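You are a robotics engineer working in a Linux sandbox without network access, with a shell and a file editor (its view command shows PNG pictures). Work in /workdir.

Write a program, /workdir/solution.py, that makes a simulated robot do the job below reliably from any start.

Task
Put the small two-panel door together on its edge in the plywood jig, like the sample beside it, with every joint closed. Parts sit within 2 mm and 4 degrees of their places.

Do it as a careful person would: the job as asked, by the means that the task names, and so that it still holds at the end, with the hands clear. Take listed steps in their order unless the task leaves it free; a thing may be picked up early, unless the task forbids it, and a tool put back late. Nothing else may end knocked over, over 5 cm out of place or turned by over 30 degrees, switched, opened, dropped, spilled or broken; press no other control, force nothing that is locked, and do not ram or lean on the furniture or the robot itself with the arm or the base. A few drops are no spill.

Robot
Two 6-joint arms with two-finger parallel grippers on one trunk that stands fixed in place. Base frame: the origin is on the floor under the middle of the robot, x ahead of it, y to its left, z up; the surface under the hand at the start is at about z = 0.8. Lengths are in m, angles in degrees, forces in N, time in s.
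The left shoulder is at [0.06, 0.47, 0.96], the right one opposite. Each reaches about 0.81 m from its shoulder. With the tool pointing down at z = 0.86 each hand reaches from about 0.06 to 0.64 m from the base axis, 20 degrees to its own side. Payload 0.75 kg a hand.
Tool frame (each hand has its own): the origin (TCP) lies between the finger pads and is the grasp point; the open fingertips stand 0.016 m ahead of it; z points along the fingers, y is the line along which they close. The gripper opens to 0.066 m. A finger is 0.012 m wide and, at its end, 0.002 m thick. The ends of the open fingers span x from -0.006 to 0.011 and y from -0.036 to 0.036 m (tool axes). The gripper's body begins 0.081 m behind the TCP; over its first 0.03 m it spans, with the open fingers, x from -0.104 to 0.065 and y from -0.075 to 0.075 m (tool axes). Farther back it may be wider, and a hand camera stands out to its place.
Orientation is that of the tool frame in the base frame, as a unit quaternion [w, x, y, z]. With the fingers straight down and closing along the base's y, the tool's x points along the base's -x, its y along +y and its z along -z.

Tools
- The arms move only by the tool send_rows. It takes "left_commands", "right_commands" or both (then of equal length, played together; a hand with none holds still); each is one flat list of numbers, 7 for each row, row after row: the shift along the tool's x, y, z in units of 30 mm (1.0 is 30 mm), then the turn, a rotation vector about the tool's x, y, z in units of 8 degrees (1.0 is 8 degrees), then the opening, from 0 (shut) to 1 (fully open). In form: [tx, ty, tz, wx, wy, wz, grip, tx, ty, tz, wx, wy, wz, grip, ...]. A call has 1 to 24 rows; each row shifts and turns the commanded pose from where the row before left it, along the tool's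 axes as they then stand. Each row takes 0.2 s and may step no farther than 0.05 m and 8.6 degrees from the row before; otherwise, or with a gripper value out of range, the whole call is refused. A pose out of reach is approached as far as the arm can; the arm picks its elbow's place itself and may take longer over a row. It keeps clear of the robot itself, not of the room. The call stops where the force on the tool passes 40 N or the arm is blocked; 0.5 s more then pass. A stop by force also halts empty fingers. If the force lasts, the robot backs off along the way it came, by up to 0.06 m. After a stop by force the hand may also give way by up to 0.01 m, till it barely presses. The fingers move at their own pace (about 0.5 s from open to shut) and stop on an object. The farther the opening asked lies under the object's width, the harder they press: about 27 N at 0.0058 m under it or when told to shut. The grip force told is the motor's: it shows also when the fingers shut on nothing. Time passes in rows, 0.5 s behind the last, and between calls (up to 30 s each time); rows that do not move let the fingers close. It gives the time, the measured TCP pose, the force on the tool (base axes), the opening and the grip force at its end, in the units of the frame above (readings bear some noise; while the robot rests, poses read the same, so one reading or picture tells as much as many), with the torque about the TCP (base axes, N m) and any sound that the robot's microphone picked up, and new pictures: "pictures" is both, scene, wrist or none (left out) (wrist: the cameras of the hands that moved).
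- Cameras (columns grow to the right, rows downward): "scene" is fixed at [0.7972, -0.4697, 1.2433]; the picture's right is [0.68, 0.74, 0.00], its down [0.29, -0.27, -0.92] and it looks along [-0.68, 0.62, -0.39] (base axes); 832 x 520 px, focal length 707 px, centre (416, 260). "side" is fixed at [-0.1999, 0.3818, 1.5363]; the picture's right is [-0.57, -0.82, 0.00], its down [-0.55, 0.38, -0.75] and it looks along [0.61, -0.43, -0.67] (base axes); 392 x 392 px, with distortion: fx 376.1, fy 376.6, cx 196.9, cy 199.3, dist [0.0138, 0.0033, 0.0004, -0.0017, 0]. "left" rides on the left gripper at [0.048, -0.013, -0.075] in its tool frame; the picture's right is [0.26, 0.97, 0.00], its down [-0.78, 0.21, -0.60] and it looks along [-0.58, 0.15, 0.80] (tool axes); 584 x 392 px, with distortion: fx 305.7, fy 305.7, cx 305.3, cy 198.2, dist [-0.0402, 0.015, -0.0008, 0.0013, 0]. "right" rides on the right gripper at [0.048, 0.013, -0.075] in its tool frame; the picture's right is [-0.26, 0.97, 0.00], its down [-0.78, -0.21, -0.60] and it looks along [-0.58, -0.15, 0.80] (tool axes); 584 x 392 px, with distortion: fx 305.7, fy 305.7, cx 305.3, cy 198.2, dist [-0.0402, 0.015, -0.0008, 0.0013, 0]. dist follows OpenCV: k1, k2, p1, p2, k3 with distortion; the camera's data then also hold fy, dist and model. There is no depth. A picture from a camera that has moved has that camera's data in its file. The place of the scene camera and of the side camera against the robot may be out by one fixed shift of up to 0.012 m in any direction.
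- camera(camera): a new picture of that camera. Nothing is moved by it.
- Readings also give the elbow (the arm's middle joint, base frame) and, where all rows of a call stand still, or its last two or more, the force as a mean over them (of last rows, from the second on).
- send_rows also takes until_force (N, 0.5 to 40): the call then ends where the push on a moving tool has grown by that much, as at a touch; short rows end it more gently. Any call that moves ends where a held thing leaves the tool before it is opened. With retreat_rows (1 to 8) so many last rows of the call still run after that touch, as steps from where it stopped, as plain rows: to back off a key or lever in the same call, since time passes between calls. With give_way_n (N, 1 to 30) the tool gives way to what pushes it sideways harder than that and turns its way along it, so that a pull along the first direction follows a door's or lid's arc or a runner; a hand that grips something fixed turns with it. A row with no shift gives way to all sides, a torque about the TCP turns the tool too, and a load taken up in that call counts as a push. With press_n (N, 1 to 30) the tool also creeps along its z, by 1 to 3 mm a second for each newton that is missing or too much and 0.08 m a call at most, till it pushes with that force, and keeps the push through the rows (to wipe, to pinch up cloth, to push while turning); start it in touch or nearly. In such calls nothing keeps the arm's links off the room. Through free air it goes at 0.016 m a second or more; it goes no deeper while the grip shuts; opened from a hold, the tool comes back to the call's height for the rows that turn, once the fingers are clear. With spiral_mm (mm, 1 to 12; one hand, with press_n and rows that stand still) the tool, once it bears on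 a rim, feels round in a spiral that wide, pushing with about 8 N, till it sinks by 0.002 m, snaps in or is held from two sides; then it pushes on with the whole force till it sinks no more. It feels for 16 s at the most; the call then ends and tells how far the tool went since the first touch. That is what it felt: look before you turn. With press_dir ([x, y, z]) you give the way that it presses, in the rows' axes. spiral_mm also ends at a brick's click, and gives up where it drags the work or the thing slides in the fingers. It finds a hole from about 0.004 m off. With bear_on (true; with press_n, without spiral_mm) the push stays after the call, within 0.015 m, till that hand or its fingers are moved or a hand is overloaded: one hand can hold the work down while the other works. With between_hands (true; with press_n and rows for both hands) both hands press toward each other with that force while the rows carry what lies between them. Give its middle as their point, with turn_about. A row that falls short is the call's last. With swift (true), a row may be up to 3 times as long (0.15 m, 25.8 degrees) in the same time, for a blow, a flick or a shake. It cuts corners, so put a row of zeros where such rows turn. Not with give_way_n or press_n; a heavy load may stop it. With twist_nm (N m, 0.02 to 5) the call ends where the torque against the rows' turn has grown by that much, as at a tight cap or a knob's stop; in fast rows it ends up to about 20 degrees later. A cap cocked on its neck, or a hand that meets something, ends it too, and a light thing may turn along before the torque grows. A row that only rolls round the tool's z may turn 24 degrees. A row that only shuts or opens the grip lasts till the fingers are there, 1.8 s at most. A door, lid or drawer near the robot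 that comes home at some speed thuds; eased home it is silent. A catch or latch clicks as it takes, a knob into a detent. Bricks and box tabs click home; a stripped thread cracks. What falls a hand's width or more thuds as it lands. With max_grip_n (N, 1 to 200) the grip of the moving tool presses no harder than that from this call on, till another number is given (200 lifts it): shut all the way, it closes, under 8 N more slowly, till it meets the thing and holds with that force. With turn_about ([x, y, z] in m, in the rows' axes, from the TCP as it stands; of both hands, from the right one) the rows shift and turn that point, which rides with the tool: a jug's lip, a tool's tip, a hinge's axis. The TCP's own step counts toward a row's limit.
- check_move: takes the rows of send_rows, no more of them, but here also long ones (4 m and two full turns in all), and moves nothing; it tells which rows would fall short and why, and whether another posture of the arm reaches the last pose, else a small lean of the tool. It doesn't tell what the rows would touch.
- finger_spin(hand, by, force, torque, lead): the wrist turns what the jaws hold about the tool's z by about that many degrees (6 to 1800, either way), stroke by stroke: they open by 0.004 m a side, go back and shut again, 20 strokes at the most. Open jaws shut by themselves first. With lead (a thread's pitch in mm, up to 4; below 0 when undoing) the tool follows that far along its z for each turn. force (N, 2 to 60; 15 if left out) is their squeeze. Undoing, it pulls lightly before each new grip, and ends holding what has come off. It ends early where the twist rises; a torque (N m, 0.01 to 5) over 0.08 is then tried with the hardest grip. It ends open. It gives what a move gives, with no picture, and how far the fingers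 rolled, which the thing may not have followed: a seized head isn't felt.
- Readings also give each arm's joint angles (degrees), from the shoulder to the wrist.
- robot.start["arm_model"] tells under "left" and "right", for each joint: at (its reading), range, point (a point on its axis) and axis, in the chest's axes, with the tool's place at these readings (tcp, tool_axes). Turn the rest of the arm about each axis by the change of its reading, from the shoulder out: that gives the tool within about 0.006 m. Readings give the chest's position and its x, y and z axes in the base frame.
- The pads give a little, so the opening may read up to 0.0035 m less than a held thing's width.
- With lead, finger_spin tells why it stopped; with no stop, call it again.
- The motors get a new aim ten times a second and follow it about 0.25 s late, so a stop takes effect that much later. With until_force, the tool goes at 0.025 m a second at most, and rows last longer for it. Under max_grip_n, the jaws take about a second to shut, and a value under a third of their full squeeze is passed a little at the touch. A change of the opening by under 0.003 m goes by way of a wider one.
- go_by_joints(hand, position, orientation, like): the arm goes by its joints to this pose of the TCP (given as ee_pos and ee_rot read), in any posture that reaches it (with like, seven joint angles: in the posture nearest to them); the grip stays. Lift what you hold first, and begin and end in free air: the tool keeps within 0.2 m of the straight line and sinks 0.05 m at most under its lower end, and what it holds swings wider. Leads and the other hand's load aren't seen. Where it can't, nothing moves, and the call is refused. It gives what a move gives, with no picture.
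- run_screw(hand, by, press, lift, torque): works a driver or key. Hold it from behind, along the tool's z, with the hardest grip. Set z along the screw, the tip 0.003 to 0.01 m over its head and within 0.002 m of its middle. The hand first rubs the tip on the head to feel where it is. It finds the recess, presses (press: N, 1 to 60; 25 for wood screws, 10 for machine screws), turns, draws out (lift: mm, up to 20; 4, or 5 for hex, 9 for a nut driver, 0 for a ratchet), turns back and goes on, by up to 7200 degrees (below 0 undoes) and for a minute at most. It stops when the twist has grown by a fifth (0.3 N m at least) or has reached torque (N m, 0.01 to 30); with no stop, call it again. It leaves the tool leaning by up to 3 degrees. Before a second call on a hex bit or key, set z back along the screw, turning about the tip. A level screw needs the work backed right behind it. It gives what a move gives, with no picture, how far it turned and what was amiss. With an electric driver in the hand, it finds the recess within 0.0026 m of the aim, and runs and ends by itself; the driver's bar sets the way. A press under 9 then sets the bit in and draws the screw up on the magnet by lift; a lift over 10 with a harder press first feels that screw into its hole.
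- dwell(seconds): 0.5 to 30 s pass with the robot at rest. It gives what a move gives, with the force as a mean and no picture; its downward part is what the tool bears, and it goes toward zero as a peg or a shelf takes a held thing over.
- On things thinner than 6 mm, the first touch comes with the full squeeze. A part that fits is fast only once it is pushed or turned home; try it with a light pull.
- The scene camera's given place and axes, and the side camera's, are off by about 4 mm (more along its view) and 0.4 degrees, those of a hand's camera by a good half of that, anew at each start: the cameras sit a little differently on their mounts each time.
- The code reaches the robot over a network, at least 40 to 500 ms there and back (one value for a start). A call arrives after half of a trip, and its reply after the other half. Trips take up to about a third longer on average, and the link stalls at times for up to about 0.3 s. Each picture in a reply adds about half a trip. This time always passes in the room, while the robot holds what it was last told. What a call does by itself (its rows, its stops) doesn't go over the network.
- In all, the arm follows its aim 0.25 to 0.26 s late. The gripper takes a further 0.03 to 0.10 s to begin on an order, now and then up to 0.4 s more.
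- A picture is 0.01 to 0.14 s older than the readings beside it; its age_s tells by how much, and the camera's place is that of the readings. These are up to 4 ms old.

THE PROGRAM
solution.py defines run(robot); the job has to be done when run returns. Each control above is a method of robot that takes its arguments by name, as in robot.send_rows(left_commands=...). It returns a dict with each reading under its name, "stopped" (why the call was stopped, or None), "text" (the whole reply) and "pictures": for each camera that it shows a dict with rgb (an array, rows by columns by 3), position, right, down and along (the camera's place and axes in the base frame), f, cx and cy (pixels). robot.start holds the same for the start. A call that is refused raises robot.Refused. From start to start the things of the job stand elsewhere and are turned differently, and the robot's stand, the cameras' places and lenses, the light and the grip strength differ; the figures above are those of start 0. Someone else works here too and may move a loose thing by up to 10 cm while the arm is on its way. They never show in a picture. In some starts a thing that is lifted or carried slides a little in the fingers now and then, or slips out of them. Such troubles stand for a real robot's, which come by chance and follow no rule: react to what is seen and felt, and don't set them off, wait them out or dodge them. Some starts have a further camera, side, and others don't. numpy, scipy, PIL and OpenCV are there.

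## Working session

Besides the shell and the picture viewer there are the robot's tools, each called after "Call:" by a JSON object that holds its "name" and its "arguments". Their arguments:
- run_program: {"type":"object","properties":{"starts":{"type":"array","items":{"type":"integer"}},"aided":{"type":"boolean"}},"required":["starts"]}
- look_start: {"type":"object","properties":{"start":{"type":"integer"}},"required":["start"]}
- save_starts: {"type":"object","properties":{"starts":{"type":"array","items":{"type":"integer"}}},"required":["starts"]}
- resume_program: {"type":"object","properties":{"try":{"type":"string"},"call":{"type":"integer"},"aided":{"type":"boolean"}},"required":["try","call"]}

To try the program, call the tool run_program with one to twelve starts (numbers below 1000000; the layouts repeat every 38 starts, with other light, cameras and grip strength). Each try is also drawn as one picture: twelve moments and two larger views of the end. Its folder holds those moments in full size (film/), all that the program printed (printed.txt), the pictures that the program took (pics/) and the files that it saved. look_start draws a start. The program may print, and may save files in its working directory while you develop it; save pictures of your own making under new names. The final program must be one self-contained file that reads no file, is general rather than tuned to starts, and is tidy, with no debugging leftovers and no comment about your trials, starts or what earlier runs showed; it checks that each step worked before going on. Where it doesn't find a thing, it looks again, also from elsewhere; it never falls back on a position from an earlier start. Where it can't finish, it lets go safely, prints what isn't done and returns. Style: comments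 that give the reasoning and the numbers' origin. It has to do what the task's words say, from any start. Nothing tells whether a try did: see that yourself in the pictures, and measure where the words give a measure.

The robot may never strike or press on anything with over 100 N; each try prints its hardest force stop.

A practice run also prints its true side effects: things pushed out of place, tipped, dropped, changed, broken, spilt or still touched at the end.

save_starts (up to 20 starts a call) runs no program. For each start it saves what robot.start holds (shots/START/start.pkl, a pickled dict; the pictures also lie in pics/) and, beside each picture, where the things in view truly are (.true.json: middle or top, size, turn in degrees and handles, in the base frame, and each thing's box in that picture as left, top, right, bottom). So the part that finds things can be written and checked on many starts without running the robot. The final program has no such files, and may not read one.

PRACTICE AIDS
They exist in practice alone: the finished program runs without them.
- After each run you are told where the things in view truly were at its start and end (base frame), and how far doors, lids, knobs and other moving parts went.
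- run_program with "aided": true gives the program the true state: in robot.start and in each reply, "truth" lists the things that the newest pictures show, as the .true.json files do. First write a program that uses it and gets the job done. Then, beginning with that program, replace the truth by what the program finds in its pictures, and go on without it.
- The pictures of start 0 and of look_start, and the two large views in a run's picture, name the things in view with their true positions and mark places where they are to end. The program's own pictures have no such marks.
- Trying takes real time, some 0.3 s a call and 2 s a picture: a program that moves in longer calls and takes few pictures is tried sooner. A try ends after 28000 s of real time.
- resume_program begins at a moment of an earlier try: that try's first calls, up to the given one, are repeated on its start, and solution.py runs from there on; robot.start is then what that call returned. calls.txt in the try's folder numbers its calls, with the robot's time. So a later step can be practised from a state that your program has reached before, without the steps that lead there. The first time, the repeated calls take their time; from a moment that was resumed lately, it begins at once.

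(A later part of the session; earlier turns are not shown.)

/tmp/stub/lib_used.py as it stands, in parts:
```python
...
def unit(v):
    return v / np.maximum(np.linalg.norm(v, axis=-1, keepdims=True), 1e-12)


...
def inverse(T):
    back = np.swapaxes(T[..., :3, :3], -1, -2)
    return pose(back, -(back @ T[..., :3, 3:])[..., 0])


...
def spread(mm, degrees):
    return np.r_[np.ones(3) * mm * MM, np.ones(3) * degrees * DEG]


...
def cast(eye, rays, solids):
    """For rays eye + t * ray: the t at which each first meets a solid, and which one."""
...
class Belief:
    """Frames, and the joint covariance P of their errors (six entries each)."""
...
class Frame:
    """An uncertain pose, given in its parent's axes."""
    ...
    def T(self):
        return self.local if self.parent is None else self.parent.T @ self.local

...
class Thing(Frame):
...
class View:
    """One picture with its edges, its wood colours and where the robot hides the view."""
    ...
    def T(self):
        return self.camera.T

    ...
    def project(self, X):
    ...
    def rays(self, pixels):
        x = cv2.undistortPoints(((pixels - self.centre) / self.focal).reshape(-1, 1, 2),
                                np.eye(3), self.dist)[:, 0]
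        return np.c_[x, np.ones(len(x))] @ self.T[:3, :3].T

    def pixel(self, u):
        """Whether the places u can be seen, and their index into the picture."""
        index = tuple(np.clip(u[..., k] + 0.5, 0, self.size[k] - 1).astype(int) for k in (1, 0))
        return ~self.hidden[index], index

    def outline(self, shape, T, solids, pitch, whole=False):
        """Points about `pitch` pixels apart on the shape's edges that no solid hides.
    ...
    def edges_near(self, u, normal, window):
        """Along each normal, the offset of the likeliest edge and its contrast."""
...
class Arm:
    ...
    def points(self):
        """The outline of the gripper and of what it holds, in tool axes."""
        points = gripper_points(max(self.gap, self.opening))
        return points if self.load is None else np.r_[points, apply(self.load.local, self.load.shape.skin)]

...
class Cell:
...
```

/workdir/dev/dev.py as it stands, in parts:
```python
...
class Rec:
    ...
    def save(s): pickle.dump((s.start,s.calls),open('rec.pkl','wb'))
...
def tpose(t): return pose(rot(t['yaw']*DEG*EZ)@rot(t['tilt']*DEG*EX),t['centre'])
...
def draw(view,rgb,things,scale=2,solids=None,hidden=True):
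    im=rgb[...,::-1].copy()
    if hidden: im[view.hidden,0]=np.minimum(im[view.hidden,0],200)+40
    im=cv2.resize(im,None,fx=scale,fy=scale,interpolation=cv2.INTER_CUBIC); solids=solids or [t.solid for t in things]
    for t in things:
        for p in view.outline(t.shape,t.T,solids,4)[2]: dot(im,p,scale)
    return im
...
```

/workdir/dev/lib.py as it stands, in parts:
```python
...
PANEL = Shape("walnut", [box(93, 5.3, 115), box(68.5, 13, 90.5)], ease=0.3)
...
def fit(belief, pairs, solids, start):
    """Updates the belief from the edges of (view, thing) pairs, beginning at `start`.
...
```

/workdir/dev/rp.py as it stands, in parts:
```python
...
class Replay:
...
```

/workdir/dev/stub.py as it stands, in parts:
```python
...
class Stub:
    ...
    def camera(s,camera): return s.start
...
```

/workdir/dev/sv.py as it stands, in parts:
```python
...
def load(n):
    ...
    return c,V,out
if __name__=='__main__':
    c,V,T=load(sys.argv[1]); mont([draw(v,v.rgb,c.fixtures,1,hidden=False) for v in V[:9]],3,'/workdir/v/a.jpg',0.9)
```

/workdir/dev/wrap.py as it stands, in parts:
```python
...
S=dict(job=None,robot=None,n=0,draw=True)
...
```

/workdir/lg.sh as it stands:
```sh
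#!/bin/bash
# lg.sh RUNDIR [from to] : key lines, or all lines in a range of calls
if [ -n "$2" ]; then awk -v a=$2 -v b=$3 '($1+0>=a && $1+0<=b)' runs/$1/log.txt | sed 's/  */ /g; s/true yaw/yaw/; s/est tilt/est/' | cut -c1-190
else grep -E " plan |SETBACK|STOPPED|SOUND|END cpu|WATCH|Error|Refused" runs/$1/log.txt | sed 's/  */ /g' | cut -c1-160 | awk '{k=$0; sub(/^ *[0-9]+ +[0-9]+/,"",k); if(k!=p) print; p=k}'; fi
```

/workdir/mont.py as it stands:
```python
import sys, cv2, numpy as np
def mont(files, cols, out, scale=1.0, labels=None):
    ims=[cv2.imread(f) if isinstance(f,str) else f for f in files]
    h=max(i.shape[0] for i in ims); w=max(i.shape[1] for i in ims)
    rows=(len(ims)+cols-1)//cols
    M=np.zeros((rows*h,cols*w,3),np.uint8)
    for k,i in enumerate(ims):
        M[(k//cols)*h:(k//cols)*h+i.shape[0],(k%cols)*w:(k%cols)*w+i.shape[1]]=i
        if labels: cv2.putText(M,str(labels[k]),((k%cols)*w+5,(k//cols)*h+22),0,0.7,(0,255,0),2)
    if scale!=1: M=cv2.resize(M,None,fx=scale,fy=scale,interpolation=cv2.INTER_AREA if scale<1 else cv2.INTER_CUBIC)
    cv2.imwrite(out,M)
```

View /workdir/v/a.jpg

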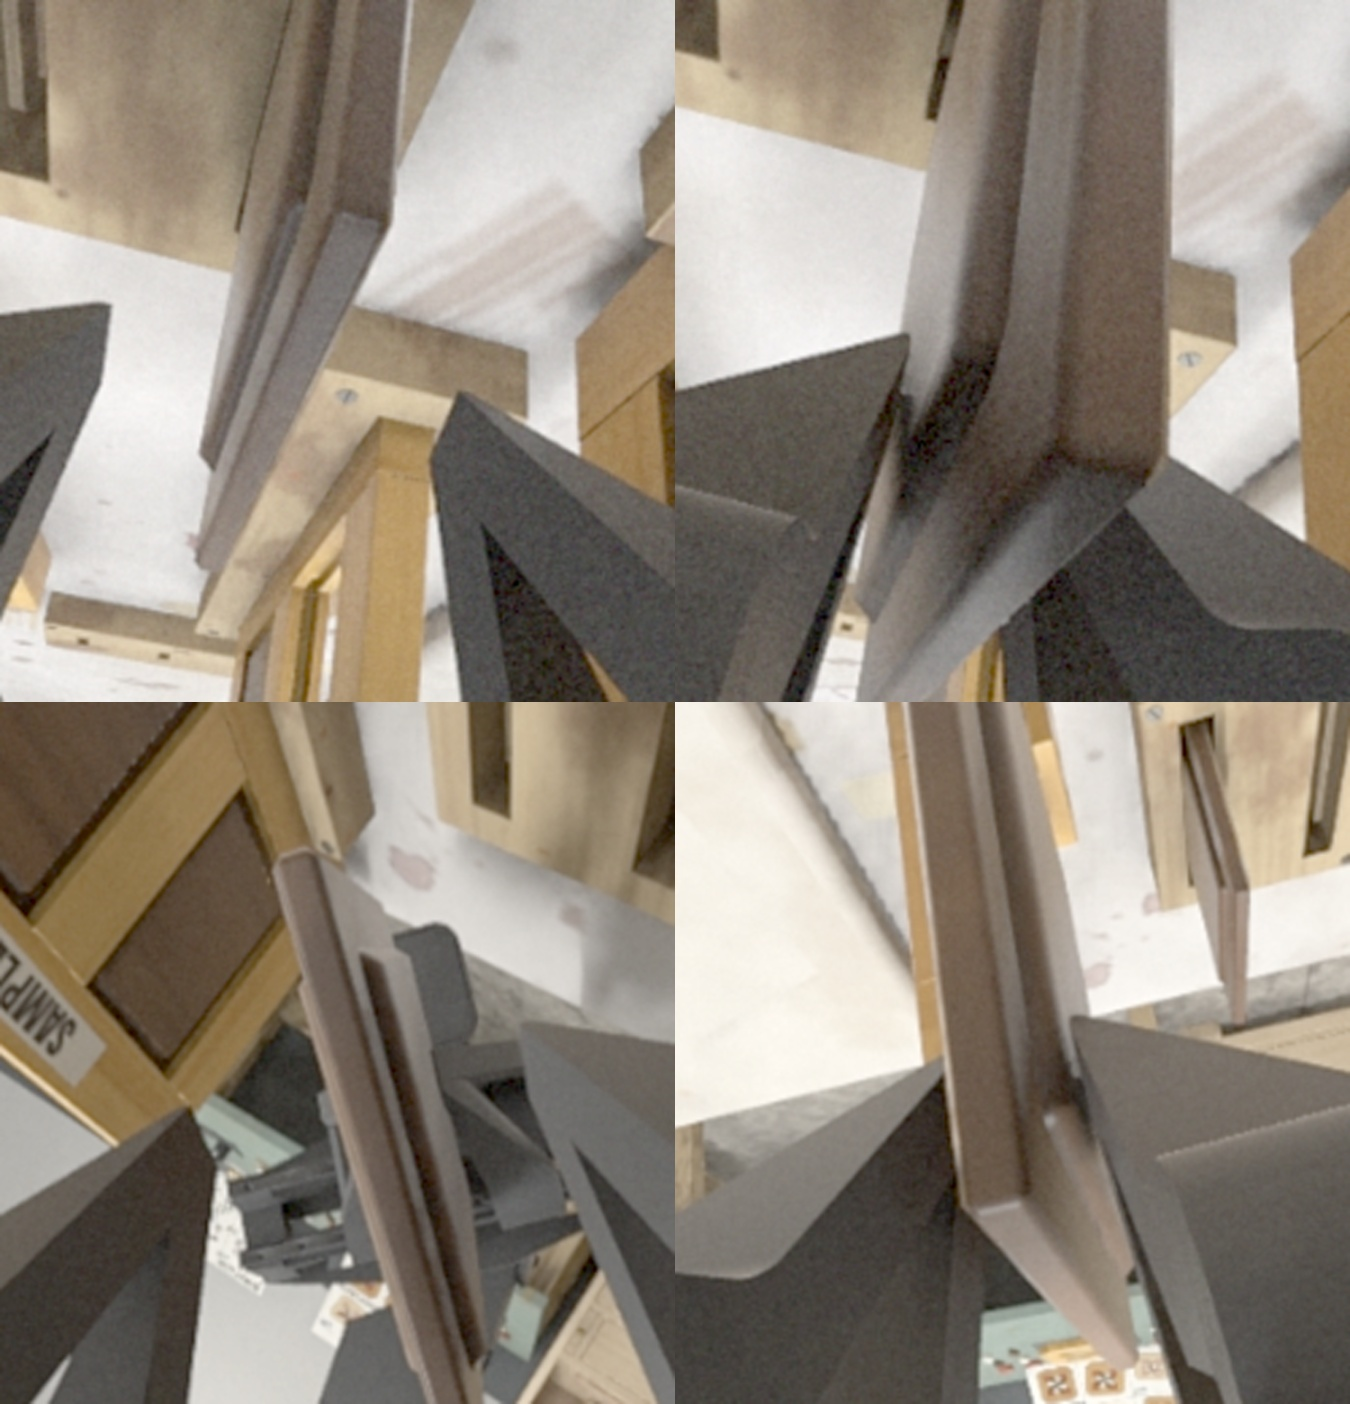

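```bash
cd /workdir; cat > dev/dump.py <<'E'
"""Replays a run with the lib it used and dumps the inputs of panel tracks: python dump.py RUN..."""
import os,sys; os.environ['OPENBLAS_NUM_THREADS']='1'
run=sys.argv[1]; import importlib.util
spec=importlib.util.spec_from_file_location('lib',f'/workdir/runs/{run}/lib_used.py'); lib=importlib.util.module_from_spec(spec); sys.modules['lib']=lib; spec.loader.exec_module(lib)
import wrap; from wrap import *; from rp import *
S.update(replay=True,draw=False); os.makedirs('/tmp/dump',exist_ok=True); os.chdir('/tmp/dump'); open('log.txt','w')
out=[]
_t=Cell.track
def track(s,part,views,modes,*a,**k):
    if part.name=='panel':
        r=S['robot']; ts=[t for t in r.last.get('truth') or [] if t['name']=='raised panel']; J=s.fixtures[0].T@inverse(S['jig'])
        ts.sort(key=lambda t:np.linalg.norm((J@tpose(t))[:3,3]-part.T[:3,3]))
        out.append(dict(run=run,n=r.n,held=part.parent is not None,T=part.T,truth=J@tpose(ts[0]) if ts else None,tilt=ts[0]['tilt'] if ts else None,
            others=[t.solid for t in s.fixtures+s.parts if t is not part],
            views=[dict(name=v.name,T=v.T,rgb=v.rgb,focal=v.focal,centre=v.centre,dist=v.dist,robot=v.robot_solids,own=part.parent is not None and v.camera.parent is part.parent) for v in views]))
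    return _t(s,part,views,modes,*a,**k)
Cell.track=track
_i=View.__init__
def init(s,p,c,solids): _i(s,p,c,solids); s.robot_solids=solids
View.__init__=init
try: wrap.run(Replay(run))
except (End,RuntimeError): pass
pickle.dump(out,open(f'/tmp/dump/{run}.pkl','wb')); print(run,len(out))
E
cd dev; time (for n in 1 2 3 4 7; do echo 016_start$n; done | timeout 560 xargs -P2 -n1 python dump.py)
```

```text
Traceback (most recent call last):
  File "/workdir/dev/dump.py", line 21, in <module>
    try: wrap.run(Replay(run))
                  ~~~~~~^^^^^
  File "/workdir/dev/rp.py", line 17, in __init__
    def __init__(s,run,upto=10**9): s.rec=records(run); s.start=loaded(s.rec[0][2]); s.n=0; s.upto=upto; s.off=0
                                          ~~~~~~~^^^^^
  File "/workdir/dev/rp.py", line 4, in records
    f=open(f'/workdir/runs/{run}/rec.pkl','rb'); out=[]
FileNotFoundError: [Errno 2] No such file or directory: '/workdir/runs/<function run at 0x7f85bf1b6020>/rec.pkl'
Traceback (most recent call last):
  File "/workdir/dev/dump.py", line 21, in <module>
    try: wrap.run(Replay(run))
                  ~~~~~~^^^^^
  File "/workdir/dev/rp.py", line 17, in __init__
    def __init__(s,run,upto=10**9): s.rec=records(run); s.start=loaded(s.rec[0][2]); s.n=0; s.upto=upto; s.off=0
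                                          ~~~~~~~^^^^^
  File "/workdir/dev/rp.py", line 4, in records
    f=open(f'/workdir/runs/{run}/rec.pkl','rb'); out=[]
FileNotFoundError: [Errno 2] No such file or directory: '/workdir/runs/<function run at 0x7f2feface020>/rec.pkl'
Traceback (most recent call last):
  File "/workdir/dev/dump.py", line 21, in <module>
    try: wrap.run(Replay(run))
                  ~~~~~~^^^^^
  File "/workdir/dev/rp.py", line 17, in __init__
    def __init__(s,run,upto=10**9): s.rec=records(run); s.start=loaded(s.rec[0][2]); s.n=0; s.upto=upto; s.off=0
                                          ~~~~~~~^^^^^
  File "/workdir/dev/rp.py", line 4, in records
    f=open(f'/workdir/runs/{run}/rec.pkl','rb'); out=[]
FileNotFoundError: [Errno 2] No such file or directory: '/workdir/runs/<function run at 0x7f86d4276020>/rec.pkl'
Traceback (most recent call last):
  File "/workdir/dev/dump.py", line 21, in <module>
    try: wrap.run(Replay(run))
                  ~~~~~~^^^^^
  File "/workdir/dev/rp.py", line 17, in __init__
    def __init__(s,run,upto=10**9): s.rec=records(run); s.start=loaded(s.rec[0][2]); s.n=0; s.upto=upto; s.off=0
                                          ~~~~~~~^^^^^
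  File "/workdir/dev/rp.py", line 4, in records
    f=open(f'/workdir/runs/{run}/rec.pkl','rb'); out=[]
FileNotFoundError: [Errno 2] No such file or directory: '/workdir/runs/<function run at 0x7f92c7332020>/rec.pkl'
Traceback (most recent call last):
  File "/workdir/dev/dump.py", line 21, in <module>
    try: wrap.run(Replay(run))
                  ~~~~~~^^^^^
  File "/workdir/dev/rp.py", line 17, in __init__
    def __init__(s,run,upto=10**9): s.rec=records(run); s.start=loaded(s.rec[0][2]); s.n=0; s.upto=upto; s.off=0
                                          ~~~~~~~^^^^^
  File "/workdir/dev/rp.py", line 4, in records
    f=open(f'/workdir/runs/{run}/rec.pkl','rb'); out=[]
FileNotFoundError: [Errno 2] No such file or directory: '/workdir/runs/<function run at 0x7fa5afe0a020>/rec.pkl'

real	0m1.619s
user	0m2.598s
sys	0m0.205s
```

```bash
cd /workdir/dev; sed -i 's/^run=sys.argv\[1\]/RUN=sys.argv[1]/; s/{run}/{RUN}/g; s/run=run,/run=RUN,/; s/Replay(run)/Replay(RUN)/; s/print(run,/print(RUN,/' dump.py; time (for n in 1 2 3 4 7; do echo 016_start$n; done | timeout 560 xargs -P2 -n1 python dump.py 2>&1 | grep -v "no place")
```

```text
016_start1 12
016_start2 14
016_start3 14
the stile has moved
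the panel is not where it was
016_start4 13
the rail does not go in
the rail is not where it was put down
the right arm was stopped (stopped in row 10 (right hand): the held thing left the tool; the commanded pose is now the measured one)
016_start7 18
real	2m37.583s
user	4m0.231s
sys	0m3.010s
```

```bash
cd /workdir/dev; cat > pe.py <<'E'
import os; os.environ['OPENBLAS_NUM_THREADS']='1'
from dev import *
import glob
def cases(pat='*'):
    for f in sorted(glob.glob(f'/tmp/dump/{pat}.pkl')):
        yield from pickle.load(open(f,'rb'))
def setup(c,T,sigma):
    b=Belief(); V=[]
    for v in c['views']:
        cam=Frame(b,v['T'],spread(.25,.06)); w=View(dict(rgb=v['rgb'],f=v['focal'][0],fy=v['focal'][1],cx=v['centre'][0]+.5,cy=v['centre'][1]+.5,dist=v['dist']),cam,v['robot']); w.name=v['name']; w.own=v['own']; w.rgb=v['rgb']; V.append(w)
    p=Thing(b,'panel',PANEL,T,sigma); return b,V,p,lambda:c['others']+[p.solid]
if __name__=='__main__':
  rows=[]
  for c in cases():
    if c['truth'] is None or c['tilt']>1: continue
    b,V,p,solids=setup(c,c['truth'],spread(.4,.4)); fit(b,[(v,p) for v in V],solids,np.zeros(len(b.P)))
    for v in V:
        k,X,u,n=v.outline(PANEL,p.T,solids(),5)
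        if not len(k): continue
        edge,apart=PANEL.edge[k],u[:,None]-u
        twin=((np.abs((apart*n[:,None]).sum(-1))<3)&((apart**2).sum(-1)<30)&(np.abs(n@n.T)>.9)&(edge[:,None]!=edge)).any(1)
        eye=v.T[:3,3]; f=unit((eye-X)@p.T[:3,:3]); fa,fb=(PANEL.face_a[k]*f).sum(1),(PANEL.face_b[k]*f).sum(1)
        out=unit(v.project(X+(PANEL.face_a+PANEL.face_b)[k]@p.T[:3,:3].T*1e-4)-u); s=np.sign((out*n).sum(1))[:,None]; n=n*s
        off,con=v.edges_near(u,n,3)
        L=lambda d:v.light[v.pixel(u+n*d)[1]]
        sil=cast(eye,v.rays(u+2*n),[p.solid])[1]<0
        rows.append(np.c_[np.full(len(k),0 if v.name=='scene' else 1 if v.own else 2),np.abs(PANEL.points[k][:,1])>.004,np.minimum(fa,fb)<0,sil,np.linalg.norm(eye-X,axis=1),off,con,L(3),L(-3),twin,v.pixel(u)[0]])
  np.save('/tmp/pe.npy',np.concatenate(rows))
E
timeout 500 python pe.py; python - <<'E'
import numpy as np
R=np.load('/tmp/pe.npy'); cam,field,occ,sil,rng,off,con,Lo,Li,twin,seen=R.T
print('cam field class range n | hidden twin | found mean_off  (outside bright: n found off)')
for c in range(3):
 for fl in (0,1):
  for nm,m in(('sil',sil>0),('occ',(sil==0)&(occ>0)),('both',(sil==0)&(occ==0))):
   for a,b in ((0,.06),(.06,.1),(.1,.2),(.2,2)):
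    k=(cam==c)&(field==fl)&m&(rng>a)&(rng<b); g=k&(seen>0)&(twin==0); F=(con>0)&(abs(off)<1.2); br=g&(Lo>Li+25)
    if g.sum()>40: print(['scene','own','other'][c],fl,nm,a,k.sum(),'| %.2f %.2f | %.2f %5.2f | %d %.2f %5.2f'%(1-seen[k].mean(),twin[k].mean(),F[g].mean(),np.median(off[g&(con>0)]),br.sum(),F[br].mean() if br.any() else 0,np.median(off[br]) if br.any() else 0))
E
```

```text
cam field class range n | hidden twin | found mean_off  (outside bright: n found off)
scene 0 sil 0.2 1201 | 0.44 0.78 | 0.96 -0.09 | 76 0.96 -0.06
scene 0 both 0.2 500 | 0.31 0.79 | 0.81 -0.04 | 4 1.00  0.08
scene 1 sil 0.2 613 | 0.22 0.51 | 0.86 -0.06 | 206 0.85 -0.06
scene 1 occ 0.2 231 | 0.11 0.14 | 0.66 -0.15 | 43 0.88  0.14
scene 1 both 0.2 622 | 0.20 0.01 | 0.91  0.00 | 64 0.69  0.18
own 0 sil 0.06 538 | 0.76 0.08 | 0.53 -0.12 | 60 0.62 -0.09
own 0 sil 0.1 339 | 0.60 0.13 | 0.79  0.08 | 49 0.88  0.11
own 0 occ 0 157 | 0.40 0.00 | 0.63  0.35 | 82 0.66  0.20
own 0 occ 0.06 662 | 0.43 0.16 | 0.65  0.11 | 194 0.58  0.32
own 0 both 0 236 | 0.44 0.05 | 0.47  0.77 | 1 1.00  1.14
own 0 both 0.06 1074 | 0.60 0.02 | 0.41  0.36 | 40 0.80  0.35
own 1 sil 0.06 665 | 0.47 0.23 | 0.50 -0.28 | 182 0.69 -0.28
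own 1 sil 0.1 1220 | 0.53 0.15 | 0.90  0.01 | 202 0.92 -0.11
own 1 both 0.06 1034 | 0.54 0.08 | 0.74 -0.11 | 302 0.83  0.05
other 0 sil 0.1 1225 | 0.38 0.20 | 0.88  0.11 | 404 0.89  0.14
other 0 sil 0.2 2823 | 0.52 0.37 | 0.91  0.04 | 556 0.91 -0.06
other 0 occ 0.06 176 | 0.15 0.35 | 0.52  1.03 | 38 0.26  1.83
other 0 occ 0.1 416 | 0.17 0.12 | 0.85  0.00 | 67 0.57  0.04
other 0 both 0.06 303 | 0.10 0.03 | 0.66  0.11 | 35 0.94  0.02
other 0 both 0.1 1018 | 0.36 0.15 | 0.70  0.11 | 52 0.58  0.73
other 0 both 0.2 2349 | 0.52 0.17 | 0.82  0.05 | 124 0.82  0.07
other 1 sil 0.1 1097 | 0.19 0.24 | 0.80  0.07 | 507 0.81  0.10
other 1 sil 0.2 1891 | 0.51 0.57 | 0.83 -0.02 | 171 0.88 -0.04
other 1 occ 0.1 492 | 0.47 0.00 | 0.73 -0.56 | 0 0.00  0.00
other 1 occ 0.2 670 | 0.52 0.05 | 0.88 -0.01 | 40 0.90  0.31
other 1 both 0.1 884 | 0.32 0.08 | 0.71 -0.48 | 271 0.88 -0.59
other 1 both 0.2 1790 | 0.54 0.07 | 0.81  0.14 | 152 0.78  0.10
```

```bash
cd /workdir/dev; cat > /tmp/a.py <<'E'
import sys; sys.path.insert(0,'/workdir/dev')
from pe import *
ims=[]
C=[c for c in cases() if c['truth'] is not None and c['tilt']<=1 and c['held']]
for c in C[::3]:
    b,V,p,solids=setup(c,c['truth'],spread(.4,.4))
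    for v in V:
        if v.name=='scene' and len(ims)%3: continue
        im=np.uint8(255*(v.rgb/255.)**.6); im=draw(v,im,[p],1,solids(),True)
        if v.name=='scene':
            u=v.project(p.T[:3,3]).astype(int); x,y=np.clip(u-[146,98],0,[832-292,520-196]); im=cv2.resize(im[y:y+196,x:x+292],None,fx=2,fy=2)
        ims.append(im)
print(len(ims)); mont(ims[:12],3,'/workdir/v/a.jpg',0.9)
E
python /tmp/a.py
```

```text
18
```

View /workdir/v/a.jpg

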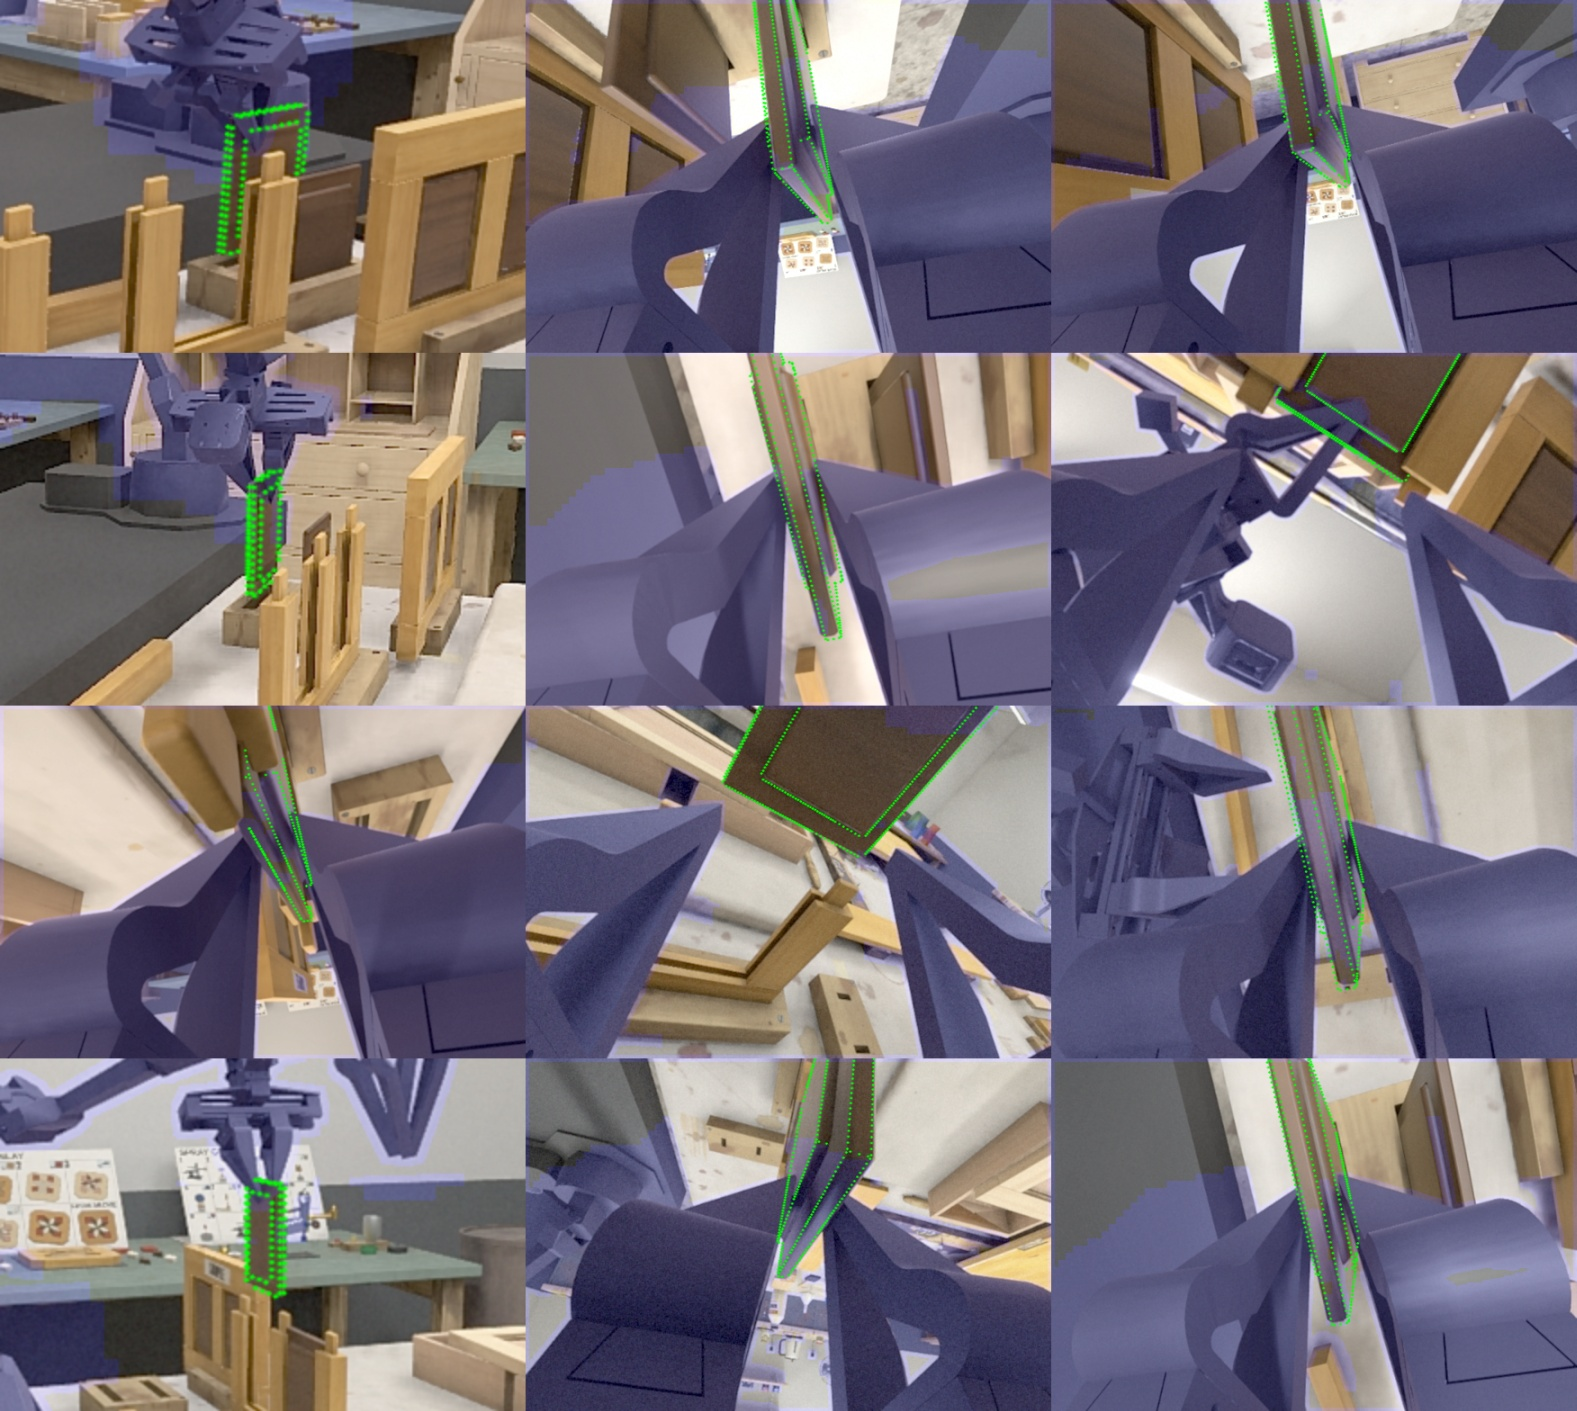

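```bash
cd /workdir; for n in 2 3 4 7; do echo == $n; grep -E " peck | placed |SETBACK" runs/016_start$n/log.txt | awk '$3=="peck"{printf "%s:%s L%d t%s m%s d%s | ",$1,$4,$5,$6,$7,$NF} $3=="placed"{print "\n   PLACED",$4,$5,$7} $3=="SETBACK"{print "SB"}' | uniq | cut -c1-420; done; ./lg.sh 016_start2 104 133 | grep -E "panel#34|rail#32" | cut -c1-150
```

```text
== 2
33:stile#30 L15 t1.20 m0.47 d-8.25 | 
   PLACED bottom stile 0.73
47:rail#32 L19 t0.90 m0.75 d-9.27 | 
   PLACED cross rail -0.42
60:rail#31 L19 t0.70 m0.66 d-7.02 | 
   PLACED left rail -0.13
74:rail#33 L19 t1.20 m0.89 d-7.54 | 
   PLACED right rail -0.24
92:panel#35 L127 t0.90 m0.15 d-6.73 | 95:panel#35 L108 t0.90 m0.57 d-5.92 | 
   PLACED right panel -1.10
118:panel#34 L127 t0.90 m0.66 d-7.11 | 121:panel#34 L108 t0.90 m0.48 d-7.21 | 
   PLACED left panel 0.10
147:stile#29 L19 t0.70 m0.57 d-7.23 | 
   PLACED top stile 0.15
== 3
27:stile#29 L15 t0.70 m0.40 d-9.24 | 
   PLACED bottom stile 0.24
41:rail#33 L19 t1.20 m1.12 d-7.14 | 
   PLACED right rail -0.36
55:rail#31 L19 t0.90 m0.34 d-9.46 | 
   PLACED cross rail -0.53
71:rail#32 L19 t0.90 m0.50 d-7.41 | 
   PLACED left rail -0.43
87:panel#35 L127 t0.70 m0.43 d-8.25 | 90:panel#35 L108 t0.90 m0.46 d-8.19 | 
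   PLACED right panel -0.58
113:panel#34 L127 t1.20 m0.04 d-14.15 | 114:panel#34 L108 t0.60 m0.42 d-13.01 | 
   PLACED left panel -2.02
== 4
SB
45:stile#29 L15 t1.20 m0.62 d-7.18 | 
   PLACED bottom stile 1.69
57:rail#33 L19 t0.70 m0.61 d-7.31 | 
   PLACED right rail 0.10
74:rail#32 L19 t0.90 m0.59 d-9.57 | 
   PLACED cross rail -0.20
101:rail#31 L19 t0.90 m0.57 d-6.86 | 
   PLACED left rail 0.36
123:panel#35 L127 tinf m1.05 d-8.90 | 125:panel#35 L108 t0.70 m0.66 d-10.42 | 
   PLACED right panel 0.14
SB
== 7
38:stile#29 L15 t1.20 m0.72 d0.49 | 44:stile#29 L15 t1.20 m0.85 d-6.14 | 
   PLACED bottom stile 0.14
56:rail#33 L19 t0.70 m0.46 d-7.86 | 67:rail#33 L19 t0.70 m0.60 d-7.92 | 80:rail#33 L19 t0.70 m0.37 d-8.14 | 92:rail#33 L19 t0.90 m0.65 d-8.65 | 103:rail#33 L19 t0.70 m0.16 d-8.61 | 115:rail#33 L19 t0.90 m0.17 d-8.78 | 128:rail#33 L19 t1.20 m0.79 d-8.46 | 140:rail#33 L19 t0.90 m0.73 d-8.46 | 152:rail#33 L19 t0.90 m0.30 d-8.63 | 164:rail#33 L19 t0.90 m0.79 d-10.24 | SB
SB
201:rail#33 L19 t0.70 m0.59 d-9.38 | 
   PLACED right rail 0.51
216:rail#31 L19 t1.20 m0.97 d-8.87 | 
   PLACED left rail 1.00
240:rail#32 L19 t0.70 m0.37 d-7.29 | 
   PLACED cross rail 0.69
270:panel#35 L127 t1.20 m0.79 d-6.40 | 274:panel#35 L108 t1.20 m0.40 d-7.77 | 
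   PLACED left panel 0.51
303:panel#34 L127 t0.70 m0.52 d-9.28 | 305:panel#34 L108 t0.70 m0.22 d-9.03 | 
   PLACED right panel 2.70
SB
107 327 track panel#34 0.76 3 True at [246.27 63.65 64.03] rv [ 0.82 2.05 -0.05] ERR [-3.73 1.65 3.03] yaw -90.0 tilt 0 est 2.2
108 330 grasp panel#34 right [0.81 0.98 0.93] [-0.01 0.47 -0.88] [[ 0. 0. 39.]] 0.01 
110 334 track panel#34 0.63 6 True at [246.63 62.29 102.4 ] rv [1.43 3.32 0.09] ERR [-2.37 1.29 -1.6 ] yaw -90.0 tilt 0 est 3.6
112 341 track rail#32 0.98 1 True at [ 0.61 -0.77 97.13] rv [ 0.38 0.34 179.66] ERR [ 0.61 -0.77 0.13] yaw 90.0 tilt 0 est 0.3
112 341 track panel#34 0.76 3 True at [ 57.91 -0.97 241.29] rv [-0.63 -2.7 -0.58] ERR [-0.09 0.03 1.29] yaw -90.0 tilt 3 est 2.8
112 341 see panel#34 [ 0.53 4.42 142.73 1.21 4.32 146.98] 0.57 
115 351 track rail#32 0.91 1 True at [ 0.46 -0.65 97.1 ] rv [ 0.03 0.5 179.58] ERR [ 0.46 -0.65 0.1 ] yaw 90.0 tilt 0 est 0.3
115 351 track panel#34 0.82 1 True at [ 58. -1.48 242.65] rv [-0.79 -2.82 -0.58] ERR [-0. -0.48 0.65] yaw -90.0 tilt 3 est 2.9
115 351 see panel#34 [ 1.21 4.62 144. 1.89 4.51 148.45] 0.24 
118 358 peck panel#34 127.00 0.90 0.66 [4.77 4.65] -7.11 
121 364 peck panel#34 108.00 0.90 0.48 [3.67 3.41] -7.21 
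122 366 push panel#34 78.79 [-0.99 0.2 78.91 -0.56 0.2 78.65] 0 
123 368 push panel#34 56.78 [-1.08 -0.24 55.79 -1.09 -0.24 55.48] 0 
124 370 push panel#34 33.64 [-1. -0.66 33.71 -0.57 -0.66 33.13] 0 
125 373 push panel#34 11.42 [-1.08 0.59 11.16 -0.3 0.59 11.25] 0 
127 378 push panel#34 -3.25 [-0.27 2.93 2.77 1.52 2.9 3.85] 1 
129 382 push panel#34 -5.26 [-1.1 3.31 1.79 0.57 3.29 3.24] 2 
130 384 push panel#34 -5.00 [-1.02 3.56 0.55 0.72 3.54 2.07] 2 
131 386 push panel#34 -5.00 [-1.24 3.21 0.33 0.46 3.19 1.64] 2 
132 387 track rail#32 0.76 6 True at [ 0.47 -0.38 97.13] rv [ -0.31 0.54 179.23] ERR [ 0.47 -0.38 0.13] yaw 90.0 tilt 0 est 0.4
132 387 track panel#34 0.74 1 True at [57.06 -0.15 97.01] rv [ 0.72 0.04 -0.98] ERR [ 0.06 -0.15 0.01] yaw -90.0 tilt 1 est 0.7
132 387 see panel#34 [-2. 0.73 0.55 -0.69 0.72 0.48] 0.36 
```

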